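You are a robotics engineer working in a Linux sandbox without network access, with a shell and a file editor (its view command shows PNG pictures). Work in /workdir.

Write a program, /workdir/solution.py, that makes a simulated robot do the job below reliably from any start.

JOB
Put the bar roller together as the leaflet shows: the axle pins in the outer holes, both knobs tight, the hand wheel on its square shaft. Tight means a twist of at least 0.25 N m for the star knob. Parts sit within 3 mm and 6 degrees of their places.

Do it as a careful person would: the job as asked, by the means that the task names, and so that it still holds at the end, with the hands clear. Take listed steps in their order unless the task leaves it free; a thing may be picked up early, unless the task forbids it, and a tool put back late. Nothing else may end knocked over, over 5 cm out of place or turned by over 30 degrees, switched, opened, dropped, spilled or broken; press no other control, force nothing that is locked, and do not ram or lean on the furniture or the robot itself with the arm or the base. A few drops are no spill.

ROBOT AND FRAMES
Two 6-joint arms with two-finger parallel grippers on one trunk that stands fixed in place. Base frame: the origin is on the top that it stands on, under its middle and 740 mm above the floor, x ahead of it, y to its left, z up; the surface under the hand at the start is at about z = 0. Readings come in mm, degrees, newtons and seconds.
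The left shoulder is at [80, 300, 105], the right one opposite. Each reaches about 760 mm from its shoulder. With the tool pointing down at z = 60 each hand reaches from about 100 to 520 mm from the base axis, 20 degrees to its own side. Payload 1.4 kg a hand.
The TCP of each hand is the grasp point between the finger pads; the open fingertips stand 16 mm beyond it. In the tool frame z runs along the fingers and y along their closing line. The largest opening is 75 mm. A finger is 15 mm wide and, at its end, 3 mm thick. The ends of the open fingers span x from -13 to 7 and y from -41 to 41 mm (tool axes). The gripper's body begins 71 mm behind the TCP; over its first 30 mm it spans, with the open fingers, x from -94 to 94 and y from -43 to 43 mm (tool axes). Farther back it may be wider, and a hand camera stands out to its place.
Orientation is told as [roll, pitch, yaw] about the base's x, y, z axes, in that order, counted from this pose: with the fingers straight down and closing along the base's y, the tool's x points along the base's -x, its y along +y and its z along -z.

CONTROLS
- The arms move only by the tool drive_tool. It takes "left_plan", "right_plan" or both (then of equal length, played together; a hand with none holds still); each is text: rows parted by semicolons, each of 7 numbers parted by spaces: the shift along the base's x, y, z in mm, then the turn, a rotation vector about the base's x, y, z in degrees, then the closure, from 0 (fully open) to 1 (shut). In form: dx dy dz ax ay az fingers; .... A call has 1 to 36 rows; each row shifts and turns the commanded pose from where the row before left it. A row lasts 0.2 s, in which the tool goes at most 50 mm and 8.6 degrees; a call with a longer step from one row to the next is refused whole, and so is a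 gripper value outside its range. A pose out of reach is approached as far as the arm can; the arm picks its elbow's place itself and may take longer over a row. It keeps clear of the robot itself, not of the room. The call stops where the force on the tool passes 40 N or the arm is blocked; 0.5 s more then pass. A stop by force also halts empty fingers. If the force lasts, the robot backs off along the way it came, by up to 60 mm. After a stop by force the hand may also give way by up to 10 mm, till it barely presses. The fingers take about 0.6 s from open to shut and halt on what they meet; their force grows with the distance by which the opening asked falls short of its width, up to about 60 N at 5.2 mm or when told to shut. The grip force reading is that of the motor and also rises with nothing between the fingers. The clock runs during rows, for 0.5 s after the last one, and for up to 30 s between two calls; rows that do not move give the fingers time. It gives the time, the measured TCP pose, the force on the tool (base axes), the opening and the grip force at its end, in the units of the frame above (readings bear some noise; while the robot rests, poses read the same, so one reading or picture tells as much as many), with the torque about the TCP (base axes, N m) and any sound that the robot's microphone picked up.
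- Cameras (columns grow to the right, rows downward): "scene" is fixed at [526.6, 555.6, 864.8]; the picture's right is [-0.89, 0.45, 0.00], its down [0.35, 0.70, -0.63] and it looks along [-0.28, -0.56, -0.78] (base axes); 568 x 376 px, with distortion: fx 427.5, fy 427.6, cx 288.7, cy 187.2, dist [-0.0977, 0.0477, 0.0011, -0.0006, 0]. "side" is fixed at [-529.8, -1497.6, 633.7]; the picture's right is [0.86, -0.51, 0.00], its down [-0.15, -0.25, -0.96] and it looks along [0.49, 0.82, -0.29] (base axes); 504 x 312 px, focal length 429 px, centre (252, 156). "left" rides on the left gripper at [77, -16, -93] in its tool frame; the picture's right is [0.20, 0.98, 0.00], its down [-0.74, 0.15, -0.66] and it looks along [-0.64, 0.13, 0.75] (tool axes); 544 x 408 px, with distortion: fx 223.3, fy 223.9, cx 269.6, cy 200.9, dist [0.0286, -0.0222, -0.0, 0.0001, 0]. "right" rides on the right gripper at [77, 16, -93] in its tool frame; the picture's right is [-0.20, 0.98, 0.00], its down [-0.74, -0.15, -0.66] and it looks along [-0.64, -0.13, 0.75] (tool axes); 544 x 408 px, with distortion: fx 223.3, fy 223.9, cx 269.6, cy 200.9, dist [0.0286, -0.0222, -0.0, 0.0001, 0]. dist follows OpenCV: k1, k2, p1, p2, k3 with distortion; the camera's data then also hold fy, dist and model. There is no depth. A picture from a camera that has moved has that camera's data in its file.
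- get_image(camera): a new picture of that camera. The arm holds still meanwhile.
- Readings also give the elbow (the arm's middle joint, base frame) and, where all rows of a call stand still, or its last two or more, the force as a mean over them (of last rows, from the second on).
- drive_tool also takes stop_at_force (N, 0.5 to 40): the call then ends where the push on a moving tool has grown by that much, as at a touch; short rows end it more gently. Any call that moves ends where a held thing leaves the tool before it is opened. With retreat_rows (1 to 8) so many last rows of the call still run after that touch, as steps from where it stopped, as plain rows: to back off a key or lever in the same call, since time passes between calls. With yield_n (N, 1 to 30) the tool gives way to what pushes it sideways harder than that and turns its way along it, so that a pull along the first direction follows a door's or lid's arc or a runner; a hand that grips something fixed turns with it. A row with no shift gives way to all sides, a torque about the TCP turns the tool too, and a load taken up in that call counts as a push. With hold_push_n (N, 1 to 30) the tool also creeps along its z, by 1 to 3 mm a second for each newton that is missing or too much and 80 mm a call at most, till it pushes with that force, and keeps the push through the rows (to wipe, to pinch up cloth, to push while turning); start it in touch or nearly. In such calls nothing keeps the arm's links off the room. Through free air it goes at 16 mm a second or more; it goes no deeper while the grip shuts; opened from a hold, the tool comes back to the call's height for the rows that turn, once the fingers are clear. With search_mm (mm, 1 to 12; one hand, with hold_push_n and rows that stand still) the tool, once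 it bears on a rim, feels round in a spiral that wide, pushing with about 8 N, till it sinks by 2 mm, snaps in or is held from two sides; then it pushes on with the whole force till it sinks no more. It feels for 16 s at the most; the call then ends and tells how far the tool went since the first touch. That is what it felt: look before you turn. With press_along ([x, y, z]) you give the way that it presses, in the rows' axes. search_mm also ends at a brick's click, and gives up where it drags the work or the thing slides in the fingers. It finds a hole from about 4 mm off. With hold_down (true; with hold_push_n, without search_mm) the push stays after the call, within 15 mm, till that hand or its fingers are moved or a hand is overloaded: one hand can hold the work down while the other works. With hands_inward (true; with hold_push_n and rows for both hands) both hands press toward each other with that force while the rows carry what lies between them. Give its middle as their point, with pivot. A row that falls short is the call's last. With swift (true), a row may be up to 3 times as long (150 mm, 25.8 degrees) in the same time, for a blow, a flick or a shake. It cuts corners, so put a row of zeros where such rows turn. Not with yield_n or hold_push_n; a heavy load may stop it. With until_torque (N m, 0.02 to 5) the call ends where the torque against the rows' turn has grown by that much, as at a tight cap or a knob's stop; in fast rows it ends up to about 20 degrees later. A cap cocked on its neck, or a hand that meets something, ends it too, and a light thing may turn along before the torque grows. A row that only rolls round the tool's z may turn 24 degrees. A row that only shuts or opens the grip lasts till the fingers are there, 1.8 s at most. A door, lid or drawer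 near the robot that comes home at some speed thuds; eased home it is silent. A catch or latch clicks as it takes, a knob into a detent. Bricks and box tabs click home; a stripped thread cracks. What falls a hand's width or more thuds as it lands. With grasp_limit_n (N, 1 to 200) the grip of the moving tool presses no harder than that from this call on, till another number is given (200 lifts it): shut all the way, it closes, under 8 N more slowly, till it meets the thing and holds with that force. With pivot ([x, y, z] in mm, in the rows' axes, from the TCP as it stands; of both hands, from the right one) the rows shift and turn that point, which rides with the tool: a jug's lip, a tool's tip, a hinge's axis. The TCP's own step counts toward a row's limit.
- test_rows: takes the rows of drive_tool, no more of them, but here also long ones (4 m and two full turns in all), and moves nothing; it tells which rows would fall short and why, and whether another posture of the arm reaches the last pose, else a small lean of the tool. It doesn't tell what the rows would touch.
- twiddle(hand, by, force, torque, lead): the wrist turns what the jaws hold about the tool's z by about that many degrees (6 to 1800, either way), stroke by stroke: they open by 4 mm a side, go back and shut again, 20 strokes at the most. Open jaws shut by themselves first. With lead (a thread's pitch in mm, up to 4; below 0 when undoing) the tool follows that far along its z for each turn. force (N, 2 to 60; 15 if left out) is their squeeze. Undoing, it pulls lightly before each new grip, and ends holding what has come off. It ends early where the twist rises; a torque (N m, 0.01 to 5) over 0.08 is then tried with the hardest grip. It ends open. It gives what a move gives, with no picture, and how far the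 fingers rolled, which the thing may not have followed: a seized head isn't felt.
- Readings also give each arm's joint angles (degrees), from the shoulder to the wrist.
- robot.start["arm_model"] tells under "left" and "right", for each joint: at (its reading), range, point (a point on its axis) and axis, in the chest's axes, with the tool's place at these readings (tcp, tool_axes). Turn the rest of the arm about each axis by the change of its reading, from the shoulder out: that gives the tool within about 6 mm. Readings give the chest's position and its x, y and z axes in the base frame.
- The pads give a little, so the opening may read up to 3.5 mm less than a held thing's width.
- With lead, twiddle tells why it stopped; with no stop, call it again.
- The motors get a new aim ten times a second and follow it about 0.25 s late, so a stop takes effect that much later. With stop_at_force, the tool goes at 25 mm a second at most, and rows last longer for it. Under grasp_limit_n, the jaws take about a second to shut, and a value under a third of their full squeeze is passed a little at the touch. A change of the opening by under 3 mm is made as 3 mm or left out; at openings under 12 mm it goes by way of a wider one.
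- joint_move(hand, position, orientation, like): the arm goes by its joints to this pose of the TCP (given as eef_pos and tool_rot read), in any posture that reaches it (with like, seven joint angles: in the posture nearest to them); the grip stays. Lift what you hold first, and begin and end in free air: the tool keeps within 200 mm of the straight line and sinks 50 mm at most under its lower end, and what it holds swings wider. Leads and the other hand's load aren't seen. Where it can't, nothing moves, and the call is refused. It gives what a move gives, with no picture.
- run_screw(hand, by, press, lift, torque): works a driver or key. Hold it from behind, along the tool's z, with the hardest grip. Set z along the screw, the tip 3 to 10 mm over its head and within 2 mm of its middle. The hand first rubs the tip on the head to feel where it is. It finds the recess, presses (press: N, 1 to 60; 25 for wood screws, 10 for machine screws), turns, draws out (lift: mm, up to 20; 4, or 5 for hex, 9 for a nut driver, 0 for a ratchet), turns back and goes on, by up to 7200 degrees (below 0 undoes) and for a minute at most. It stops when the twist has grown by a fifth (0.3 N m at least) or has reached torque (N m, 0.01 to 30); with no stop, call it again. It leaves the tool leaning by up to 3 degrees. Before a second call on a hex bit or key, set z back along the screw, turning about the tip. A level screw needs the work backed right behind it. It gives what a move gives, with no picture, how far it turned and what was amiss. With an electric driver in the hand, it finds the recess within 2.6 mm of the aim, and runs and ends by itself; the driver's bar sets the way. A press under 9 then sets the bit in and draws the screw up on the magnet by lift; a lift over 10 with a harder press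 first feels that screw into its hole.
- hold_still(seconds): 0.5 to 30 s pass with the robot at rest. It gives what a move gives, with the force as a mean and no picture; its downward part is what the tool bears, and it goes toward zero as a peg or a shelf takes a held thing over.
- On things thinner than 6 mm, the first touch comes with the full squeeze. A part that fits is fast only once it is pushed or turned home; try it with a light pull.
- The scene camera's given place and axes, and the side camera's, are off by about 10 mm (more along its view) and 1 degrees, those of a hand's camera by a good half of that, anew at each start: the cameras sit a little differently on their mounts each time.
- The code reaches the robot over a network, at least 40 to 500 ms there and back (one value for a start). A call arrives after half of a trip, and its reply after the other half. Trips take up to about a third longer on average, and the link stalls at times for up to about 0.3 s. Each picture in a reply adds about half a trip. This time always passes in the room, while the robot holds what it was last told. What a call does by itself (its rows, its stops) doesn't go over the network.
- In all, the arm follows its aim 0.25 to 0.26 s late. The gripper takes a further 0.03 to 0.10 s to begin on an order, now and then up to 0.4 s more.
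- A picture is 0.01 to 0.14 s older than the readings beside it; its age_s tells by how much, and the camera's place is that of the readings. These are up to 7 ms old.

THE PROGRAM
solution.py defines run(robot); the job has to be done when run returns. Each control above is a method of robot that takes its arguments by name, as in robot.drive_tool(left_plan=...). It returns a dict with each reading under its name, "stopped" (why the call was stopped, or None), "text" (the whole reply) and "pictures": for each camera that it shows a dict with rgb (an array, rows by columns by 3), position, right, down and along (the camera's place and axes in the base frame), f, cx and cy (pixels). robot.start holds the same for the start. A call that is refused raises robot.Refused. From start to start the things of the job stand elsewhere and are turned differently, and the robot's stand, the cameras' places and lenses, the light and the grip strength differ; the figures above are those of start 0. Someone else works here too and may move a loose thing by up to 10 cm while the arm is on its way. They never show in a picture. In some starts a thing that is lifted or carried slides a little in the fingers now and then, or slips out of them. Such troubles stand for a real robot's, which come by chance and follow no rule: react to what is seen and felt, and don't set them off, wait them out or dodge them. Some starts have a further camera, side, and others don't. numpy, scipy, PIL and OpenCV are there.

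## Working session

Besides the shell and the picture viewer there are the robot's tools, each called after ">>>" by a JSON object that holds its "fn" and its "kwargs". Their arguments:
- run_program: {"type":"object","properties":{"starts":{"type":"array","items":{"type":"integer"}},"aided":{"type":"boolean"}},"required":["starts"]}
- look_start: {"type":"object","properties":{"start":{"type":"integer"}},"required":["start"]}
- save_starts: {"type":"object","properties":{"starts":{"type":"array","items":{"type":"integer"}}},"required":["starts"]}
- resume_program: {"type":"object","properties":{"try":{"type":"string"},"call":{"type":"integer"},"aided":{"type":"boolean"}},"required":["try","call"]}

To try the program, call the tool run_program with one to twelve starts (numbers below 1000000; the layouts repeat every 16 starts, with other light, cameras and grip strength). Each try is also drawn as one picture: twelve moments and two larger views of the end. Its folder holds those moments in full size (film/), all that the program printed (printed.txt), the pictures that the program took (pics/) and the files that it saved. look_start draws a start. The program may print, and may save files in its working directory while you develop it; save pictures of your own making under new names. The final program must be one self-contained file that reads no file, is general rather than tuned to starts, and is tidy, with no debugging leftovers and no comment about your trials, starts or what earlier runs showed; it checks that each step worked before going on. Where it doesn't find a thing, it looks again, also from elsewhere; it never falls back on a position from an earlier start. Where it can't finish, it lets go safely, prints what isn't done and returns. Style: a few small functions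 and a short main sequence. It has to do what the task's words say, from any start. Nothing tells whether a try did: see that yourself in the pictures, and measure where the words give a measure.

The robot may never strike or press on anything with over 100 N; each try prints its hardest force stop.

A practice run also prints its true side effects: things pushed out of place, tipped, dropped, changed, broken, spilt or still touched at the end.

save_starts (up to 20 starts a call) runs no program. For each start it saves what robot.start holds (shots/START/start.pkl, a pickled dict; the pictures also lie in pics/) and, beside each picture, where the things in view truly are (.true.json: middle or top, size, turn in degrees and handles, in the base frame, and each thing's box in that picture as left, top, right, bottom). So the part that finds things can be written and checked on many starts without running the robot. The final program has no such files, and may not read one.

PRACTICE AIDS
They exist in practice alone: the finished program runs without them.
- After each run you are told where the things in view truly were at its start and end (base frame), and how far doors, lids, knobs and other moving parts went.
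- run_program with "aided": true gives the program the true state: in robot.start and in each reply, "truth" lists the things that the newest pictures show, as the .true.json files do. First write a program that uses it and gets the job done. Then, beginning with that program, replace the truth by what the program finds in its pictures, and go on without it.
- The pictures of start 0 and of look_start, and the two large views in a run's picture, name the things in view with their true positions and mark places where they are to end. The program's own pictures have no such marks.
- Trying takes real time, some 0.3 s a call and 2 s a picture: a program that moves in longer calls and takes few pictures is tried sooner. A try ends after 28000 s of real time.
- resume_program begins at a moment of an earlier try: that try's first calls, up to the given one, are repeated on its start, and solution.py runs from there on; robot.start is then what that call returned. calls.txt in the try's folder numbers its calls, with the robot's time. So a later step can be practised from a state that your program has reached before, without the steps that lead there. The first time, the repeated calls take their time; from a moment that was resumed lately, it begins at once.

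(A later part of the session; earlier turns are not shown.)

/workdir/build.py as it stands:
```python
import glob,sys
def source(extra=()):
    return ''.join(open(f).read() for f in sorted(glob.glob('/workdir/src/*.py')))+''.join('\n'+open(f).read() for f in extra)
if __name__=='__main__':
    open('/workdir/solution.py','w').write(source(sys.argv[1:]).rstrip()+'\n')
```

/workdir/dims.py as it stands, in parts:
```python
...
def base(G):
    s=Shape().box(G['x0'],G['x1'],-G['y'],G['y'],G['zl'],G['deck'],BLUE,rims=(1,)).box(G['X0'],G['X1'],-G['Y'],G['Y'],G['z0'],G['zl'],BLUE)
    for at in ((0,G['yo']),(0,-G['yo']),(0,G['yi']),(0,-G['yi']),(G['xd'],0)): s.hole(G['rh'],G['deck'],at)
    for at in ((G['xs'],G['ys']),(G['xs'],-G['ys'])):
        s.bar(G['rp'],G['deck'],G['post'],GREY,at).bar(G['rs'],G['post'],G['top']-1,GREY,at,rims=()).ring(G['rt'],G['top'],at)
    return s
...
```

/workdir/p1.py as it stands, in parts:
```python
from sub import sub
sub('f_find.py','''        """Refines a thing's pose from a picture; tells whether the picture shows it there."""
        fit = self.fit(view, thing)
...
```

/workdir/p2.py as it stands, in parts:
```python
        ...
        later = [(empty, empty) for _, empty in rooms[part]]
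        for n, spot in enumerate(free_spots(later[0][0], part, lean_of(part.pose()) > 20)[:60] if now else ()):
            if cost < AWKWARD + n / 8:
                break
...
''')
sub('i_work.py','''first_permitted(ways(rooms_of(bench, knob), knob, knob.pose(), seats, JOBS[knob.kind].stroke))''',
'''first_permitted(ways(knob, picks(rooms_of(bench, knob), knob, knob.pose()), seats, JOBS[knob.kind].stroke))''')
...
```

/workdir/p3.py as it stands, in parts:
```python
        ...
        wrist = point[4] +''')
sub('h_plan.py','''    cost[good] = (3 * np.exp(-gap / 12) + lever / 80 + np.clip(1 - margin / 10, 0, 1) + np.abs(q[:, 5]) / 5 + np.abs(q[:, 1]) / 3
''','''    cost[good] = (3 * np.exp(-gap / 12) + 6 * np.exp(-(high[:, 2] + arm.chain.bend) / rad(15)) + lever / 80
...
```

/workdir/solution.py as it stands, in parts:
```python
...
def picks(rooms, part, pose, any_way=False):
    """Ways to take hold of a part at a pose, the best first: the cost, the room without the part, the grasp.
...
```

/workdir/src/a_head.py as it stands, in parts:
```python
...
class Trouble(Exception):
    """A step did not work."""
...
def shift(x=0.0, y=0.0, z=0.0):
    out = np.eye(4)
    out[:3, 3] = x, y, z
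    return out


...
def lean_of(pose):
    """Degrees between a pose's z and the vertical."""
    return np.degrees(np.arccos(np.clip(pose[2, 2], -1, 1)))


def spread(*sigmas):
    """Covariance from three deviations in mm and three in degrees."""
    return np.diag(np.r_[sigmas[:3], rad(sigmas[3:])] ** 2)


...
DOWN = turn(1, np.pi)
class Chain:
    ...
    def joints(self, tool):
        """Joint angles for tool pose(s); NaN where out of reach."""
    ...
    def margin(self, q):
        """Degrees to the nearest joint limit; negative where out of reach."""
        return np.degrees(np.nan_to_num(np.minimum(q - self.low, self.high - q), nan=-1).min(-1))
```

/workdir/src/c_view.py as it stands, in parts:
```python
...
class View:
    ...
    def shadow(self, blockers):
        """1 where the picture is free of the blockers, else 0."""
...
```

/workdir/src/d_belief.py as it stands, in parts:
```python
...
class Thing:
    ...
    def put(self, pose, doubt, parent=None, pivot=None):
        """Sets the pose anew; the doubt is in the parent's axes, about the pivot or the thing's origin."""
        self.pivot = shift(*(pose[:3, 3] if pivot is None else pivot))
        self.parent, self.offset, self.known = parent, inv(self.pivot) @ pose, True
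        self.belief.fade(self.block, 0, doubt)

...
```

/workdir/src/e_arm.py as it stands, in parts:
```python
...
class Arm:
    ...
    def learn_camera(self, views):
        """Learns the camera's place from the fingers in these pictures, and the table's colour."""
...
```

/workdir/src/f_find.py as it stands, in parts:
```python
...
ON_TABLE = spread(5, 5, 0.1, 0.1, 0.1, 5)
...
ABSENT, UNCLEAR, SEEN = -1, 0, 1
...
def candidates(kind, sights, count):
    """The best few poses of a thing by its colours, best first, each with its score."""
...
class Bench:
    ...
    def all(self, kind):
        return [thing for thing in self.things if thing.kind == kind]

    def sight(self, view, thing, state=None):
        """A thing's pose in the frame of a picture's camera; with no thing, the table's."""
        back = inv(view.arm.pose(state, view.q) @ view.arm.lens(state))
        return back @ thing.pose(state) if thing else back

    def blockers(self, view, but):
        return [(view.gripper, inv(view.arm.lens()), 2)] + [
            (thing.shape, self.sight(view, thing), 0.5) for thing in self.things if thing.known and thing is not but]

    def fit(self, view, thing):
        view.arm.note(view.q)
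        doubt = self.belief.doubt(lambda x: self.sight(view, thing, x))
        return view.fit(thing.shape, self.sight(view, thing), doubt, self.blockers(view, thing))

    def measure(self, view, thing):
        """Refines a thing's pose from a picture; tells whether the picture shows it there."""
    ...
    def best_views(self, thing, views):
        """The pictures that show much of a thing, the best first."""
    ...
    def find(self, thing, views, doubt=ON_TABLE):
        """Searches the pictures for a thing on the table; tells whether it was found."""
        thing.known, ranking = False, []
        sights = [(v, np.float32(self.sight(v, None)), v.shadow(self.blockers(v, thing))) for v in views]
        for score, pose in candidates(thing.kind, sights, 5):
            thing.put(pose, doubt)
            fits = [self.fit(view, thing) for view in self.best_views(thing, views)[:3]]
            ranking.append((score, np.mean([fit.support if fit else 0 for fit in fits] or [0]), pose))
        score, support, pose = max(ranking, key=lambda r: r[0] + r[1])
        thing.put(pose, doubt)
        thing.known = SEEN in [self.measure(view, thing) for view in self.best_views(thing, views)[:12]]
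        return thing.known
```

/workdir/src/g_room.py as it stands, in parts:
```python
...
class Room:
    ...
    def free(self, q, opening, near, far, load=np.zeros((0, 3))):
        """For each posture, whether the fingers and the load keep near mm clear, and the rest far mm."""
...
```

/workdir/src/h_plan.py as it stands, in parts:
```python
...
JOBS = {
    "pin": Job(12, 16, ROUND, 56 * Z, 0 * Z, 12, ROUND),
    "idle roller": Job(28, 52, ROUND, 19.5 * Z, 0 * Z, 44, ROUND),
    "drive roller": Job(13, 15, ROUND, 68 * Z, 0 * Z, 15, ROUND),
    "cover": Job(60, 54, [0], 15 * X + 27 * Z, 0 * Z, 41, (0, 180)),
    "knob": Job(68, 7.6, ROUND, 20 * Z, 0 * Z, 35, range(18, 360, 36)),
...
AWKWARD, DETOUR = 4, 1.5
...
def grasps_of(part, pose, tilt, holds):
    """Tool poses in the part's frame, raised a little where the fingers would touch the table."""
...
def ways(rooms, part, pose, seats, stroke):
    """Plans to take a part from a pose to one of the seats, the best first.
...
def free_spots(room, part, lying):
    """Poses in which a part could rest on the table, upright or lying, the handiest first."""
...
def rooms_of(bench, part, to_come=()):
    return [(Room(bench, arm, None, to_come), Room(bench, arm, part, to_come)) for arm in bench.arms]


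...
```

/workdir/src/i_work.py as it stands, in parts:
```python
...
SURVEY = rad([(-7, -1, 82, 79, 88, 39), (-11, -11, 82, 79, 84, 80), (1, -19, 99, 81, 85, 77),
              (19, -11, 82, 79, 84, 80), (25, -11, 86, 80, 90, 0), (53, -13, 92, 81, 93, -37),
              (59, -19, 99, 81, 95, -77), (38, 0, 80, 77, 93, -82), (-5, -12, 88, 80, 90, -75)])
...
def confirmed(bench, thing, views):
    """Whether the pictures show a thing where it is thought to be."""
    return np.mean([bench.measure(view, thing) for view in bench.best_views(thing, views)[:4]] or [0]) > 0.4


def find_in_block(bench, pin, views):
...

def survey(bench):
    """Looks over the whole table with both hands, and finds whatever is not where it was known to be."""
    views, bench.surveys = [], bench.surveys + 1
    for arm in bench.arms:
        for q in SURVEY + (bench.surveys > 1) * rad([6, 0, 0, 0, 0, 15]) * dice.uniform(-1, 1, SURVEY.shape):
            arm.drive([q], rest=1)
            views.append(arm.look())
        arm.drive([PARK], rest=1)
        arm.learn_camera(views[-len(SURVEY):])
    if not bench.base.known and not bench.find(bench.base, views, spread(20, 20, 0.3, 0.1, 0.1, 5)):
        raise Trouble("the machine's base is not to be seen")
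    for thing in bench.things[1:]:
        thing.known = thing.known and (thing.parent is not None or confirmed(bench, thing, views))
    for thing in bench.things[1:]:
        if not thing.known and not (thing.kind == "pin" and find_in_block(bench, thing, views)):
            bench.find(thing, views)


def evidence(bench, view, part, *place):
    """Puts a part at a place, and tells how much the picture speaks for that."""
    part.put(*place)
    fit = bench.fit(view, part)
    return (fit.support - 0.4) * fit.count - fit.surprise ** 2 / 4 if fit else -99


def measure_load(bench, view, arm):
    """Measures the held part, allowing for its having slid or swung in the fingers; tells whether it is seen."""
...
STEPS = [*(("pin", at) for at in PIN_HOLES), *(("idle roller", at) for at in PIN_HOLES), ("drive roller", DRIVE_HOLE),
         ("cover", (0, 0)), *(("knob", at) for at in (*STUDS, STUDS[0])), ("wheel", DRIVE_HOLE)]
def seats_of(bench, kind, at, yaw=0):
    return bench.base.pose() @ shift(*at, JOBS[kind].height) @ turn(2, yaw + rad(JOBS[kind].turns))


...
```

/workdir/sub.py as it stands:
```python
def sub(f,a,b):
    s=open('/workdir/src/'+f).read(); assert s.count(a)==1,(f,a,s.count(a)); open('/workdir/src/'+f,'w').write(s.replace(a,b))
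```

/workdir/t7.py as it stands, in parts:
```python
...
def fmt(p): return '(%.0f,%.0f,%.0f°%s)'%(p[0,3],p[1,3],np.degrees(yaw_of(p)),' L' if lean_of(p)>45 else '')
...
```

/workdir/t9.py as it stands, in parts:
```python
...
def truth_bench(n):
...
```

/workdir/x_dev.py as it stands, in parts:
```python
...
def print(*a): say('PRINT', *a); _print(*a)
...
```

```bash
cd /workdir && pkill -f t48.py; python3 - <<'EOF'
from sub import sub
sub('f_find.py','''        thing.known, ranking = False, []
        sights = [(v, np.float32(self.sight(v, None)), v.shadow(self.blockers(v, thing))) for v in views]
        for score, pose in candidates(thing.kind, sights, 5):
            thing.put(pose, doubt)
            fits = [self.fit(view, thing) for view in self.best_views(thing, views)[:3]]
            ranking.append((score, np.mean([fit.support if fit else 0 for fit in fits] or [0]), pose))
        score, support, pose = max(ranking, key=lambda r: r[0] + r[1])
        thing.put(pose, doubt)
        thing.known = SEEN in [self.measure(view, thing) for view in self.best_views(thing, views)[:12]]
        return thing.known
''','''        best, place = 0, None
        sights = [(v, np.float32(self.sight(v, None)), v.shadow(self.blockers(v, thing))) for v in views]
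        for score, pose in candidates(thing.kind, sights, 5):
            thing.put(pose, doubt)
            fits = [self.fit(view, thing) for view in self.best_views(thing, views)[:3]]
            support = np.mean([fit.support if fit else 0 for fit in fits] or [0])
            if score > 0.15 and support > 0.53 and score + support > best:
                best, place = score + support, pose
        if best:
            thing.put(place, doubt)
        thing.known = best > 0 and SEEN in [self.measure(view, thing) for view in self.best_views(thing, views)[:12]]
        return thing.known
''')
sub('i_work.py','''def survey(bench):
    """Looks over the whole table with both hands, and finds whatever is not where it was known to be."""
    views, bench.surveys = [], bench.surveys + 1
''','''def look_round(bench):
    """Pictures of the whole table by both hands, from other places each time."""
    views, bench.surveys = [], bench.surveys + 1
''')
sub('i_work.py','''        arm.learn_camera(views[-len(SURVEY):])
    if not bench.base.known and not bench.find(bench.base, views, spread(20, 20, 0.3, 0.1, 0.1, 5)):
        raise Trouble("the machine's base is not to be seen")
    for thing in bench.things[1:]:
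        thing.known = thing.known and (thing.parent is not None or confirmed(bench, thing, views))
    for thing in bench.things[1:]:
        if not thing.known and not (thing.kind == "pin" and find_in_block(bench, thing, views)):
            bench.find(thing, views)
''','''        arm.learn_camera(views[-len(SURVEY):])
    return views


def survey(bench):
    """Finds whatever is not where it was known to be; looks a second time if something stays missing."""
    for _ in range(2):
        views = look_round(bench)
        if not bench.base.known and not bench.find(bench.base, views, spread(20, 20, 0.3, 0.1, 0.1, 5)):
            raise Trouble("the machine's base is not to be seen")
        for thing in bench.things[1:]:
            thing.known = thing.known and (thing.parent is not None or confirmed(bench, thing, views))
        for thing in bench.things[1:]:
            if not thing.known and not (thing.kind == "pin" and find_in_block(bench, thing, views)):
                bench.find(thing, views)
        if all(thing.known for thing in bench.things):
            break
''')
EOF
cat x_dev.py; cat t9.py
```

```text
# ---- development harness (not part of the final program)
import pickle, time, traceback, sys, copy
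np.set_printoptions(precision=1, suppress=True, linewidth=200)
D6 = np.array([1, 1, 1, 57.3, 57.3, 57.3])
class Dev:
    n = 0; lines = []; fits = []; views = {}; bench = None; t = 0; calls = []; part = None; glides = []
def say(*a):
    Dev.lines.append(f'[{Dev.n} {Dev.t:.0f}s] ' + ' '.join(str(x) for x in a))
class Rec:
    def __init__(s, robot): s._r = robot; s.start = robot.start; s.Refused = robot.Refused
    def __getattr__(s, name):
        f = getattr(s._r, name)
        def call(**kw):
            r = f(**kw); Dev.n += 1; Dev.t = r.get('time', Dev.t)
            odd = [l for l in r['text'].split('\n') if ':' not in l or any(w in l for w in ('reach', 'body', 'stop', 'sound', 'short', 'heard', 'turned', 'roll'))]
            odd = [l for l in odd if not l.startswith('stops so far') and 'allow a turn' not in l]
            if odd and name not in ('get_image', 'test_rows'): say('!!', name, odd)
            Dev.calls.append((Dev.n, name, kw, {k: v for k, v in r.items() if k != 'pictures'}))
            return r
        return call
def _wrap(owner, name, after, before=None):
    f = getattr(owner, name) if isinstance(owner, type) else owner[name]
    def g(*a, **k):
        if before: before(*a, **k)
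        r = f(*a, **k)
        if after: after(r, *a, **k)
        return r
    if isinstance(owner, type): setattr(owner, name, g)
    else: owner[name] = g
def _view(v, arm, picture):
    v.n = Dev.n; Dev.views[v.n] = ({k: x for k, x in picture.items() if k != 'rgb'}, arm.hand, arm.opening, arm.table_tone)
_wrap(Arm, 'view', _view)
NAMES = {'wheel': 'hand wheel', 'cover': 'cover plate', 'block': 'axle block', 'knob': 'star knob', 'pin': 'axle pin'}
def _true(b, t):
    T = [x for x in (Dev.calls[-1][3].get('truth') or []) if x['name'] == NAMES.get(t.kind, t.kind)]
    if not T: return ''
    p = t.pose()[:2, 3]; x = min(T, key=lambda x: norm(p - x['centre'][:2]))
    return 'TRUE %d %d z%d t%d y%d' % (*x['centre'][:2], x['foot_top_z'][0], x['tilt'], x['yaw'])
_wrap(globals(), 'pick', None, lambda b, p, *a: setattr(Dev, 'part', p.part))
def _rel(b, t):
    if t.parent in b.arms: return 'H%s B%s' % (step_of(inv(t.parent.pose()) @ t.pose() @ DOWN) * D6, step_of(inv(b.base.pose()) @ t.pose()) * D6)
    return ('B%s' % (step_of(inv(b.base.pose()) @ t.pose()) * D6)) if t.parent is b.base else str(step_of(t.pose()) * D6)
_fit0 = Bench.fit
def _fit(b, view, t):
    e = b.sight(view, t); f = _fit0(b, view, t); Dev.last = (e, f); return f
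Bench.fit = _fit
def _measure(r, b, view, t, *a, **k):
    e, f = Dev.last
    Dev.fits.append((view.n, t.kind, e, f and f.pose, b.sight(view, t), r, [(o.kind, b.sight(view, o)) for o in b.things if o.known and o is not t], inv(view.arm.lens())))
    if view.n == Dev.n and f and (r < 1 or t.parent in b.arms or (t is not b.base and t.parent is not b.base) or t is Dev.part): say('  ', t.kind, ['NO', '??', 'ok'][r + 1], f and '%.2f/%.1f/%d' % (f.support, f.surprise, f.count), _rel(b, t) if t is not b.base else '', _true(b, t))
_wrap(Bench, 'measure', _measure)
_wrap(Bench, 'find', lambda r, b, t, *a, **k: say('find', t.kind, r, t.known and _rel(b, t)))
def _glide0(arm, *a, **k): Dev.q0, Dev.lead0 = arm.q, np.array([arm.sag, arm.drag])
def _glide(r, arm, goal, *a, **k):
    Dev.glides.append((Dev.n, arm.hand, arm.load and arm.load.kind, k.get('learn', 1), r, Dev.q0, arm.joints(goal), arm.aim, arm.q, Dev.lead0))
    say('   glide', (arm.pose() - goal)[:3, 3], (step_of(inv(goal) @ arm.pose()) * D6)[3:], 'F', arm.reply[arm.hand + '_contact_force'], 'L' if k.get('learn', 1) else '')
_wrap(Arm, 'glide', _glide, _glide0)
_wrap(Arm, 'grip', lambda r, arm, o, **k: say('grip', arm.hand, o, '->', arm.opening, arm.reply[arm.hand + '_finger_force']))
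_wrap(globals(), 'travel', lambda r, b, arm, goal, *a: say('travel', arm.hand, np.degrees(goal), arm.pose()[:3, 3]))
_wrap(globals(), 'choose', lambda p, *a, **k: p and say('plan', p.part.kind, '%s %.1f tilt %.0f' % (p.arm.hand, p.cost, lean_of(DOWN @ p.grasp)), '' if p.stroke else 'RELAY %s' % (step_of(p.seat) * D6)))
_print = print
def print(*a): say('PRINT', *a); _print(*a)
def _check(b, *a):
    Dev.bench = b; say('STEP', *a)
    r = b.arms[0].robot
    for arm in b.arms: arm.robot = None; arm.reply = {k: x for k, x in arm.reply.items() if k != 'pictures'}
    state = dict(belief=vars(b.belief), arms=[{k: (b.things.index(x) if k in ('load', 'task') and x else x) for k, x in vars(arm).items() if k not in ('belief', 'chain', 'answers')} for arm in b.arms], chains=[vars(a.chain) for a in b.arms],
                 things=[{k: ((b.things + b.arms).index(x) if k == 'parent' and x else x) for k, x in vars(t).items() if k not in ('belief', 'shape')} for t in b.things])
    pickle.dump(state, open(f'ck{Dev.n}.pkl', 'wb'))
    for arm in b.arms: arm.robot = r
_wrap(globals(), 'persist', None, lambda b, f, *a: _check(b, *a))
_wrap(globals(), 'stand_down', None, lambda b: _check(b, 'TROUBLE'))
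_wrap(Arm, 'permits', lambda r, arm, t: r or say('refused', arm.hand, t[1][:3, 3], np.degrees(arm.joints(t[1]))))
def restore(robot):
    import base64, zlib
    st = pickle.loads(zlib.decompress(base64.b64decode(CK[1]))); b = Bench.__new__(Bench); b.belief = Belief()
    b.arms = [Arm.__new__(Arm) for _ in st['arms']]; b.things = [Thing.__new__(Thing) for _ in st['things']]; b.base = b.things[0]; b.surveys = 1
    vars(b.belief).update(st['belief'])
    for a, d, c in zip(b.arms, st['arms'], st['chains']):
        a.answers = {}; vars(a).update(d); a.belief = b.belief; a.robot = robot; a.chain = Chain.__new__(Chain); vars(a.chain).update(c); a.load, a.task = [None if d[k] is None else b.things[d[k]] for k in ('load', 'task')]
    for t, d in zip(b.things, st['things']):
        vars(t).update(d); t.belief = b.belief; t.shape = SHAPES[t.kind]; t.parent = None if d['parent'] is None else (b.things + b.arms)[d['parent']]
    Dev.n = CK[0]; Dev.bench = b
    return b
_run = run
def run(robot):
    t0 = time.process_time()
    try: globals().get('experiment', _run)(Rec(robot))
    except BaseException:
        say(traceback.format_exc()); print(traceback.format_exc().strip().split("\n")[-1])
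    if Dev.bench: _check(Dev.bench, 'END')
    print('calls', Dev.n, 'sim %.0f s' % Dev.t, 'cpu %.0f s' % (time.process_time() - t0))
    open('log.txt', 'w').write('\n'.join(Dev.lines) + '\n')
    pickle.dump(Dev.glides, open('glides.pkl', 'wb'))
    pickle.dump((Dev.views, Dev.fits, Dev.calls), open('log.pkl', 'wb'))
from t7 import *
SEATS={'pin':PIN_HOLES,'idle roller':PIN_HOLES,'drive roller':[DRIVE_HOLE],'cover':[(0,0)],'knob':STUDS,'wheel':[DRIVE_HOLE]}
BASES={0:(315,-79),1:(214,-178),2:(315,-78),3:(316,-131),4:(265,-180),5:(316,21),6:(322,-25),7:(315,25),8:(325,-182),9:(315,-180),10:(316,-70),11:(316,-83),12:(318,-62),13:(318,-181),14:(317,-81),15:(316,-179)}
def truth_bench(n):
    s=pickle.load(open(f'shots/{n}/start.pkl','rb')); r=R(); r.start=s; b=Bench(r); T=truths(n)
    b.base.put(shift(*BASES[n]),ON_TABLE)
    for t in b.things[1:]:
        x=[x for x in T if x['name']==NAMES.get(t.kind,t.kind)][0]; T.remove(x); yaw=rad(x['yaw']+(90 if t.kind in('cover','leaflet') else 0))
        p=shift(*x['centre'][:2],5 if t.kind=='pin' else 0)@turn(2,yaw)@shift({'cover':-27,'leaflet':-96}.get(t.kind,0))
        if x['tilt']>45: p=shift(*x['centre'][:2])@turn(2,rad(-16))@shift(-50.5,0,22)@ON_SIDE
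        t.put(p,ON_TABLE)
    for a in b.arms: a.q=a.aim=PARK
    return b
Arm.grip=lambda *a:None
def _permits(arm,tools):
    return self_gap(arm,arm.joints(tools),np.r_[gripper_shape(48).skin,CAMERA.skin*[1,np.sign(arm.mount[1,3]),1]]).min()>8
Arm.permits=_permits
def _x():
    return b
if __name__=='__main__':
  for n in map(int,sys.argv[1:]):
    b=truth_bench(n); out=[]; t0=time.time()
    def move(b,p): out.append('EARLY %s%.1f t%.0f '%(p.arm.hand[0],p.cost,lean_of(DOWN@p.grasp))+fmt(p.seat)); p.part.put(p.seat,ON_TABLE)
    import S; S.move=move; b.surveys=1; make_way(b)
    for kind,ats in SEATS.items():
        for at in ats:
          for rep in range(3):
            seat=b.base.pose()@shift(*at,JOBS[kind].height); t1=time.time()
            p=choose(b,[t for t in b.all(kind) if t.parent is not b.base],seat@turn(2,rad(JOBS[kind].turns)))
            if not p: out.append(kind[:2]+' NONE'); break
            out.append(kind[:2]+(' %s%.1f t%.0f r%.0f/%.0f'%(p.arm.hand[0],p.cost,lean_of(DOWN@p.grasp),*[np.degrees(p.arm.joints(x@p.grasp)[5]) for x in(p.part.pose(),p.seat)]))+('' if p.stroke else ' RELAY'+fmt(p.seat)+'%.0fs'%(time.time()-t1)))
            if p.stroke: p.part.put(inv(b.base.pose())@p.seat,ON_TABLE,b.base); break
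            p.part.put(p.seat,ON_TABLE)
    print(n,' | '.join(out),'%.0fs'%(time.time()-t0),flush=True)
```

```bash
cd /workdir && (python3 t9.py 0 1 2 3 4 5 6 7 > o1 2>&1 &) ; python3 t9.py 8 9 10 11 12 13 14 15 > o2 2>&1; sleep 10; cat o1 o2
```

```text
0 pi l1.4 t10 r32/6 | pi l3.8 t25 r91/0 | id l2.1 t10 r4/20 | id r2.7 t15 r33/1 | dr r1.8 t10 r-2/5 | co r1.6 t10 r-12/37 | kn r1.9 t15 r72/-67 | kn r2.6 t5 r23/-10 | wh r2.6 t20 r31/-9 10s
1 EARLY r3.8 t5 (250,20,-90°) | EARLY r4.5 t0 (330,60,-120°) | pi r1.1 t10 r10/5 | pi r3.3 t30 r-18/-85 | id r2.2 t15 r24/6 | id l0.7 t10 r0/5 RELAY(290,140,-135°)6s | id r3.3 t15 r2/80 | dr r1.6 t10 r-3/1 | co r1.7 t10 r13/33 | kn r0.7 t10 r22/-65 | kn r1.3 t10 r11/-27 | wh r0.5 t10 r-16/-14 22s
2 pi l1.2 t10 r7/5 | pi l3.6 t25 r-86/0 | id l2.4 t15 r10/6 | id r2.6 t15 r6/1 | dr l4.3 t25 r72/6 | co r2.0 t15 r-103/39 | kn r1.9 t15 r-1/-64 | kn r1.9 t15 r67/-98 | wh r2.4 t20 r33/-9 14s
3 pi l1.9 t15 r-0/-5 | pi r3.9 t35 r2/-78 | id r1.7 t10 r23/-2 | id l2.4 t15 r17/-85 RELAY(170,60,15°)3s | id r1.6 t10 r-2/6 | dr r1.6 t10 r-5/-1 | co r1.4 t10 r-8/30 | kn r1.6 t10 r-59/-59 | kn r3.0 t15 r13/-98 | wh r3.0 t25 r-22/-17 15s
4 EARLY r2.7 t20 (290,140,-45°) | pi r1.5 t10 r62/-3 | pi r3.7 t35 r-39/91 | id r1.5 t10 r5/-3 | id l1.4 t10 r-3/-45 RELAY(170,-60,-60°)4s | id r1.6 t10 r5/-0 | dr r2.2 t10 r1/-5 | co r1.1 t15 r-40/-107 RELAY(330,-365,-90°)2s | co r1.5 t10 r70/27 | kn r1.6 t10 r42/-65 | kn r2.2 t15 r17/-111 | wh r1.5 t15 r-12/-20 22s
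5 EARLY r2.4 t10 (170,-60,0°) | pi l0.8 t10 r2/-5 | pi l1.7 t10 r-4/37 | id l1.6 t10 r6/9 | id l2.7 t10 r18/22 | dr l2.7 t15 r3/-3 | co r0.9 t15 r-28/-76 RELAY(338,-367,-120°)2s | co r2.9 t20 r108/50 | kn l1.3 t10 r-16/61 | kn r2.4 t15 r87/-75 | wh r2.3 t20 r26/1 17s
6 pi l1.1 t10 r14/-0 | pi l2.7 t20 r82/-4 | id l1.8 t10 r-0/14 | id r2.0 t10 r47/8 | dr r2.5 t15 r3/-4 | co r2.2 t15 r-41/44 | kn l2.9 t25 r49/44 | kn r1.6 t10 r16/-35 | wh r3.2 t25 r42/-4 13s
7 pi l0.8 t10 r1/-5 | pi l1.4 t10 r-5/-6 | id l1.7 t10 r-13/9 | id l2.3 t10 r-5/-6 | dr l2.5 t15 r-3/-3 | co r2.9 t20 r80/50 | kn l1.5 t15 r-44/44 | kn r1.8 t15 r-69/-72 | wh r2.5 t20 r-2/2 12s
8 EARLY r4.6 t8 (210,-60,120°) | pi r2.6 t20 r3/5 | pi r3.5 t30 r4/-88 | id r2.0 t10 r40/4 | id l1.4 t10 r82/5 RELAY(170,60,0°)3s | id r1.6 t10 r-2/-4 | dr l1.7 t105 r23/-78 RELAY(231,161,-135° L)19s | dr l5.4 t60 r-49/-61 RELAY(170,20,-120°)2s | dr r1.7 t10 r-4/5 | co r2.0 t5 r46/101 RELAY(183,92,150°)1s | co r1.8 t10 r-73/22 | kn r0.8 t10 r-8/-78 | kn r1.8 t10 r-49/-21 | wh r1.1 t10 r-16/-24 40s
9 pi r0.9 t10 r0/6 | pi r1.0 t10 r19/-3 | id r1.8 t10 r7/6 | id r2.0 t10 r3/-3 | dr r2.0 t10 r7/6 | co r1.0 t15 r-21/-84 RELAY(338,-407,-120°)9s | co r1.7 t10 r93/23 | kn r0.9 t10 r23/-88 | kn r3.5 t5 r39/-6 | wh r3.1 t30 r-44/73 22s
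10 EARLY l1.0 t10 (170,-20,60°) | pi l1.3 t10 r9/5 | pi l3.5 t25 r-87/-0 | id r1.8 t10 r-1/4 | id r3.7 t25 r3/66 | dr l4.6 t35 r69/-33 RELAY(210,-140,-105°)3s | dr r1.9 t10 r2/6 | co r2.0 t15 r-93/39 | kn r1.8 t15 r26/-57 | kn r1.9 t15 r21/-91 | wh r1.3 t15 r-34/-8 18s
11 pi l1.3 t10 r19/6 | pi l3.8 t30 r80/0 | id l2.2 t10 r-2/20 | id r2.8 t15 r28/1 | dr r1.8 t10 r-2/5 | co r1.6 t10 r7/37 | kn r2.6 t15 r-57/-73 | kn r1.9 t10 r39/-25 | wh r1.2 t10 r-43/-9 10s
12 pi l1.1 t10 r3/4 | pi l3.4 t25 r90/-16 | id r2.0 t10 r4/4 | id l1.3 t10 r41/26 RELAY(210,60,90°)3s | id r1.7 t10 r7/3 | dr r1.9 t10 r-6/7 | co r1.6 t10 r-3/-112 RELAY(155,-60,0°)2s | co r2.7 t10 r62/39 | kn r2.3 t15 r-48/-59 | kn r2.0 t10 r42/-28 | wh r2.3 t20 r-27/-7 17s
13 pi r1.5 t10 r47/5 | pi r2.7 t25 r-27/-84 | id r2.2 t10 r45/5 | id r3.2 t20 r-4/74 | dr r2.8 t15 r0/6 | co NONE | kn r1.2 t10 r53/-68 | kn r2.1 t15 r93/-16 | wh r1.3 t10 r16/-23 19s
14 pi l1.1 t10 r-1/6 | pi l3.7 t30 r-82/0 | id r2.0 t10 r-12/3 | id r3.7 t20 r6/1 | dr r2.0 t10 r21/5 | co r1.1 t15 r-33/73 RELAY(185,60,180°)1s | co r2.1 t15 r-108/38 | kn r2.5 t15 r25/-73 | kn r3.0 t10 r53/-31 | wh r2.0 t15 r24/-10 12s
15 pi r1.1 t10 r1/6 | pi r2.6 t25 r-1/-84 | id r1.8 t10 r-3/6 | id l1.5 t10 r4/36 RELAY(210,-60,105°)3s | id r1.4 t10 r-2/-3 | dr r1.8 t10 r27/6 | co r1.4 t10 r43/23 | kn r1.2 t10 r19/-76 | kn r1.5 t10 r49/-18 | wh r4.7 t35 r30/9 RELAY(290,20,90°)1s | wh r0.7 t10 r9/-23 16s
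```

```bash
cd /workdir && cat > t50.py <<'EOF'
from t9 import *
b=truth_bench(13)
for t in b.things: print(t.kind,fmt(t.pose()))
for t,(kind,at) in zip([*b.all('pin'),*b.all('idle roller'),*b.all('drive roller')],STEPS): t.put(shift(*at,JOBS[kind].height),ON_TABLE,b.base)
c=b.all('cover')[0]; rooms=rooms_of(b,c)
P=picks(rooms,c,c.pose()); print([(round(p[0],1),p[1].arm.hand,round(lean_of(DOWN@p[2]))) for p in P])
for full,empty in rooms:
  arm=full.arm
  for tilt in range(-40,46,10):
    g=grasps_of(c,c.pose(),(0,180),tilt,0); tools=c.pose()@g; q=arm.joints(tools); hi=arm.joints(shift(z=35)@tools)
    print(arm.hand,tilt,np.degrees(q).round(),arm.chain.margin(q),arm.chain.margin(hi),full.free(q,57,2.5,7),full.free(hi,57,7,10))
EOF
python3 t50.py; grep -h "plan cover" runs/*_start13/log.txt
```

```text
base (318,-181,0°)
leaflet (508,-28,-2°)
wheel (515,-411,-165°)
cover (355,-466,165°)
block (179,93,-127°)
drive roller (396,7,-3°)
knob (214,-349,123°)
knob (459,-197,48°)
idle roller (132,-181,174°)
idle roller (332,127,2°)
pin (192,109,-127°)
pin (219,144,-127°)
[(np.float64(0.2), 'right', 10), (np.float64(0.4), 'right', 15), (np.float64(0.5), 'right', 5), (np.float64(0.6), 'right', 20), (np.float64(0.8), 'right', 0), (np.float64(1.1), 'right', 5), (np.float64(1.3), 'right', 25), (np.float64(1.6), 'right', 30), (np.float64(1.8), 'right', 35), (np.float64(1.9), 'right', 10), (np.float64(2.1), 'right', 40), (np.float64(2.3), 'right', 45), (np.float64(2.7), 'right', 15)]
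left -40 [[  79.   nan   nan   nan  125. -123.]
 [  62.   nan   nan   nan   62.   40.]] [-57.3 -57.3] [-57.3 -57.3] [False False] [False False]
left -30 [[  77.   nan   nan   nan  116. -121.]
 [  63.   nan   nan   nan   68.   44.]] [-57.3 -57.3] [-57.3 -57.3] [False False] [False False]
left -20 [[  76.   nan   nan   nan  107. -121.]
 [  65.   nan   nan   nan   75.   48.]] [-57.3 -57.3] [-57.3 -57.3] [False False] [False False]
left -10 [[  74.   nan   nan   nan   99. -121.]
 [  66.   nan   nan   nan   82.   50.]] [-57.3 -57.3] [-57.3 -57.3] [False False] [False False]
left 0 [[  72.   nan   nan   nan   90. -123.]
 [  67.   nan   nan   nan   90.   52.]] [-57.3 -57.3] [-57.3 -57.3] [False False] [False False]
left 10 [[  71.   nan   nan   nan   82. -125.]
 [  69.   nan   nan   nan   98.   54.]] [-57.3 -57.3] [-57.3 -57.3] [False False] [False False]
left 20 [[  69.   nan   nan   nan   74. -128.]
 [  71.   nan   nan   nan  106.   54.]] [-57.3 -57.3] [-57.3 -57.3] [False False] [False False]
left 30 [[  67.   nan   nan   nan   67. -132.]
 [  72.   nan   nan   nan  115.   54.]] [-57.3 -57.3] [-57.3 -57.3] [False False] [False False]
left 40 [[  66.   nan   nan   nan   60. -137.]
 [  74.   nan   nan   nan  124.   52.]] [-57.3 -57.3] [-57.3 -57.3] [False False] [False False]
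right -40 [[-41. -11. 160.  -6.  74. 160.]
 [-25.  65.  47. 108.  97.  -8.]] [-41.52 -19.79] [-41.52 -26.64] [False False] [False False]
right -30 [[-39. -10. 151.  12.  78. 159.]
 [-26.  53.  62.  94.  95.  -9.]] [-41.21  -6.4 ] [-41.21 -13.19] [False False] [False False]
right -20 [[-36.  -6. 141.  27.  83. 160.]
 [-27.  43.  75.  82.  94. -11.]] [-41.81   6.05] [-41.81  -0.88] [False  True] [False False]
right -10 [[-34.  -1. 131.  40.  87. 161.]
 [-27.  33.  87.  70.  92. -12.]] [-43.03  18.12] [-43.03  10.98] [False  True] [False  True]
right 0 [[-32.   7. 121.  53.  90. 163.]
 [-28.  24.  98.  58.  90. -13.]] [-44.65  30.05] [-44.65  22.65] [False  True] [False  True]
right 10 [[-31.  15. 110.  65.  93. 165.]
 [-29.  15. 109.  46.  88. -14.]] [-46.5   42.01] [-46.5   34.29] [False  True] [False  True]
right 20 [[-29.  23.  99.  77.  95. 166.]
 [-31.   7. 120.  34.  85. -15.]] [-48.48  54.18] [-48.48  46.05] [False  True] [False  True]
right 30 [[-28.  32.  88.  89.  97. 169.]
 [-32.  -0. 130.  21.  81. -15.]] [-50.51  44.78] [-50.51  50.38] [False  True] [False  True]
right 40 [[-27.  42.  76. 102.  98. 171.]
 [-34.  -7. 140.   8.  78. -15.]] [-52.54  34.56] [-52.54  40.11] [False  True] [False  True]
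[259 345s] plan cover right 3.4 tilt 0 RELAY [317.  107.5   0.    0.    0.  -30. ]
[308 408s] plan cover left 0.9 tilt 15 RELAY [317.  132.5   0.    0.    0.   30. ]
[342 450s] plan cover right 2.4 tilt 20 
[392 520s] plan cover left 0.9 tilt 15 RELAY [317.  132.5   0.    0.    0.   30. ]
[431 568s] plan cover right 2.4 tilt 20 
```

```bash
cd /workdir && cat > t50.py <<'EOF'
from t9 import *
b=truth_bench(13)
for t,(kind,at) in zip([*b.all('pin'),*b.all('idle roller'),*b.all('drive roller')],STEPS): t.put(shift(*at,JOBS[kind].height),ON_TABLE,b.base)
part=b.all('cover')[0]; rooms=rooms_of(b,part); seats=seats_of(b,'cover',(0,0)); stroke=54
now=picks(rooms,part,part.pose()); later=[(e,e) for _,e in rooms]
spots=free_spots(later[0][0],part,False); print(len(spots)); t0=time.time()
for n,spot in enumerate(spots):
    t1=time.time(); relay=ways(part,now,spot[None],0); t2=time.time()
    if relay:
        onward=ways(part,picks(later,part,spot),seats,stroke); print(n,fmt(spot),'relay %.1f'%relay[0].cost,[(p.arm.hand,round(p.cost,1)) for p in onward[:1]],'%.2f %.2f'%(t2-t1,time.time()-t2))
print(time.time()-t0)
EOF
python3 t50.py
```

```text
305
2 (317,108,-30°) relay 5.5 [] 0.02 0.15
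14 (378,87,120°) relay 5.6 [('right', np.float64(4.3))] 0.03 0.13
15 (385,140,180°) relay 5.2 [] 0.02 0.10
16 (183,-132,-150°) relay 0.7 [] 0.02 0.10
29 (385,100,180°) relay 3.4 [] 0.03 0.11
33 (330,-445,-90°) relay 3.1 [('right', np.float64(1.5))] 0.03 0.13
38 (378,47,120°) relay 3.4 [('right', np.float64(2.4))] 0.03 0.14
39 (303,-468,150°) relay 0.3 [] 0.02 0.10
40 (362,113,-60°) relay 4.5 [] 0.03 0.13
50 (155,-140,0°) relay 4.6 [('right', np.float64(1.5))] 0.02 0.11
53 (362,153,-60°) relay 6.3 [] 0.02 0.11
56 (423,228,-150°) relay 8.5 [] 0.02 0.10
62 (290,-475,90°) relay 0.8 [] 0.02 0.12
65 (425,140,180°) relay 6.6 [] 0.03 0.10
75 (383,148,-150°) relay 4.1 [] 0.03 0.12
86 (258,-473,120°) relay 0.4 [] 0.02 0.10
87 (343,-468,150°) relay 0.4 [] 0.02 0.10
93 (225,-140,180°) relay 1.0 [] 0.02 0.10
103 (378,273,-120°) relay 8.2 [] 0.02 0.14
133 (465,140,180°) relay 7.3 [] 0.02 0.10
139 (378,113,-120°) relay 2.5 [] 0.03 0.17
156 (298,-473,120°) relay 0.5 [] 0.02 0.10
178 (378,193,-120°) relay 4.8 [] 0.02 0.15
182 (383,188,-150°) relay 5.2 [] 0.03 0.11
188 (330,-405,-90°) relay 1.7 [('right', np.float64(1.5))] 0.03 0.14
190 (378,233,-120°) relay 5.7 [] 0.03 0.14
199 (370,75,-90°) relay 1.8 [] 0.03 0.13
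210 (423,188,-150°) relay 6.5 [] 0.02 0.10
214 (225,-180,180°) relay 1.1 [] 0.03 0.09
216 (250,-445,-90°) relay 5.6 [('right', np.float64(1.4))] 0.02 0.12
217 (317,-468,30°) relay 2.7 [('right', np.float64(1.5))] 0.03 0.13
231 (290,-445,-90°) relay 3.7 [('right', np.float64(1.5))] 0.02 0.13
235 (330,-475,90°) relay 0.9 [('right', np.float64(4.4))] 0.02 0.12
239 (250,-475,90°) relay 0.7 [] 0.02 0.11
240 (345,-460,180°) relay 0.6 [] 0.02 0.10
248 (425,100,180°) relay 4.6 [] 0.03 0.11
254 (423,148,-150°) relay 4.7 [] 0.03 0.12
262 (385,-460,180°) relay 0.7 [] 0.02 0.09
266 (338,-447,-120°) relay 1.0 [('right', np.float64(1.7))] 0.02 0.15
269 (343,-452,-150°) relay 0.9 [('right', np.float64(3.2))] 0.02 0.13
270 (258,-447,-120°) relay 1.0 [('right', np.float64(1.5))] 0.02 0.14
271 (423,108,-150°) relay 3.9 [] 0.03 0.13
280 (338,-473,120°) relay 0.6 [] 0.02 0.11
288 (383,-452,-150°) relay 0.9 [] 0.02 0.12
291 (465,100,180°) relay 5.3 [] 0.03 0.09
12.268332242965698
```

```bash
cd /workdir && python3 - <<'EOF'
from sub import sub
sub('h_plan.py','''lean_of(part.pose()) > 20)[:60] if now else ()):
            if cost < AWKWARD + n / 8:''','''lean_of(part.pose()) > 20)[:400] if now else ()):
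            if cost < AWKWARD + n / 16:''')
EOF
(python3 t9.py 13 13 13 4 > o1 2>&1 &) ; python3 t9.py 8 9 5 > o2 2>&1; sleep 10; cat o1 o2; python3 build.py x_dev.py
```

```text
13 pi r1.5 t10 r47/5 | pi r2.7 t25 r-27/-84 | id r2.2 t10 r45/5 | id r3.2 t20 r-4/74 | dr r2.8 t15 r0/6 | co r3.1 t0 r-13/-113 RELAY(330,-445,-90°)5s | co r1.5 t10 r57/22 | kn r1.2 t10 r53/-68 | kn r2.5 t20 r-90/-94 | wh r1.3 t10 r16/-23 17s
13 pi r1.5 t10 r47/5 | pi r2.7 t25 r-27/-84 | id r2.2 t10 r45/5 | id r3.2 t20 r-4/74 | dr r2.8 t15 r0/6 | co r3.1 t0 r-13/-113 RELAY(330,-445,-90°)5s | co r1.5 t10 r57/22 | kn r1.2 t10 r53/-68 | kn r2.5 t20 r-90/-94 | wh r1.3 t10 r16/-23 16s
13 pi r1.5 t10 r47/5 | pi r2.7 t25 r-27/-84 | id r2.2 t10 r45/5 | id r3.2 t20 r-4/74 | dr r2.8 t15 r0/6 | co r1.0 t15 r-15/-91 RELAY(338,-447,-120°)6s | co r1.7 t10 r87/22 | kn r1.2 t10 r53/-68 | kn r2.5 t20 r-90/-94 | wh r1.3 t10 r16/-23 17s
4 EARLY r1.6 t10 (290,60,0°) | pi r1.5 t10 r62/-3 | pi r3.7 t35 r-39/91 | id r1.5 t10 r5/-3 | id l1.4 t10 r-3/-45 RELAY(170,-60,-60°)6s | id r1.6 t10 r5/-0 | dr r2.2 t10 r1/-5 | co r0.9 t15 r-40/85 RELAY(282,-473,60°)10s | co r1.6 t10 r-92/27 | kn r1.0 t10 r3/-74 | kn r1.9 t10 r42/-19 | wh r1.5 t15 r-12/-20 32s
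8 EARLY r4.6 t8 (210,-60,120°) | pi r2.6 t20 r3/5 | pi r3.5 t30 r4/-88 | id r2.0 t10 r40/4 | id l1.4 t10 r82/5 RELAY(170,60,0°)2s | id r1.6 t10 r-2/-4 | dr r2.1 t105 r58/62 RELAY(370,-390,-90° L)29s | dr r6.2 t65 r40/-83 RELAY(170,20,120°)2s | dr r1.7 t10 r-4/5 | co r2.0 t5 r46/101 RELAY(183,92,150°)1s | co r1.8 t10 r-73/22 | kn r0.8 t10 r-8/-78 | kn r1.8 t10 r-49/-21 | wh r1.1 t10 r-16/-24 49s
9 pi r0.9 t10 r0/6 | pi r1.0 t10 r19/-3 | id r1.8 t10 r7/6 | id r2.0 t10 r3/-3 | dr r2.0 t10 r7/6 | co r1.0 t15 r-21/-84 RELAY(338,-407,-120°)9s | co r1.7 t10 r93/23 | kn r0.9 t10 r23/-88 | kn r3.5 t5 r39/-6 | wh r3.1 t30 r-44/73 20s
5 EARLY r1.9 t10 (170,-20,-75°) | pi l0.8 t10 r2/-5 | pi l1.7 t10 r-4/37 | id l1.6 t10 r6/9 | id l2.7 t10 r18/22 | dr l2.7 t15 r3/-3 | co r1.0 t10 r-27/106 RELAY(290,-235,90°)2s | co r2.8 t20 r-73/50 | kn l1.2 t10 r13/64 | kn r2.4 t15 r87/-75 | wh r2.3 t20 r26/1 19s
```

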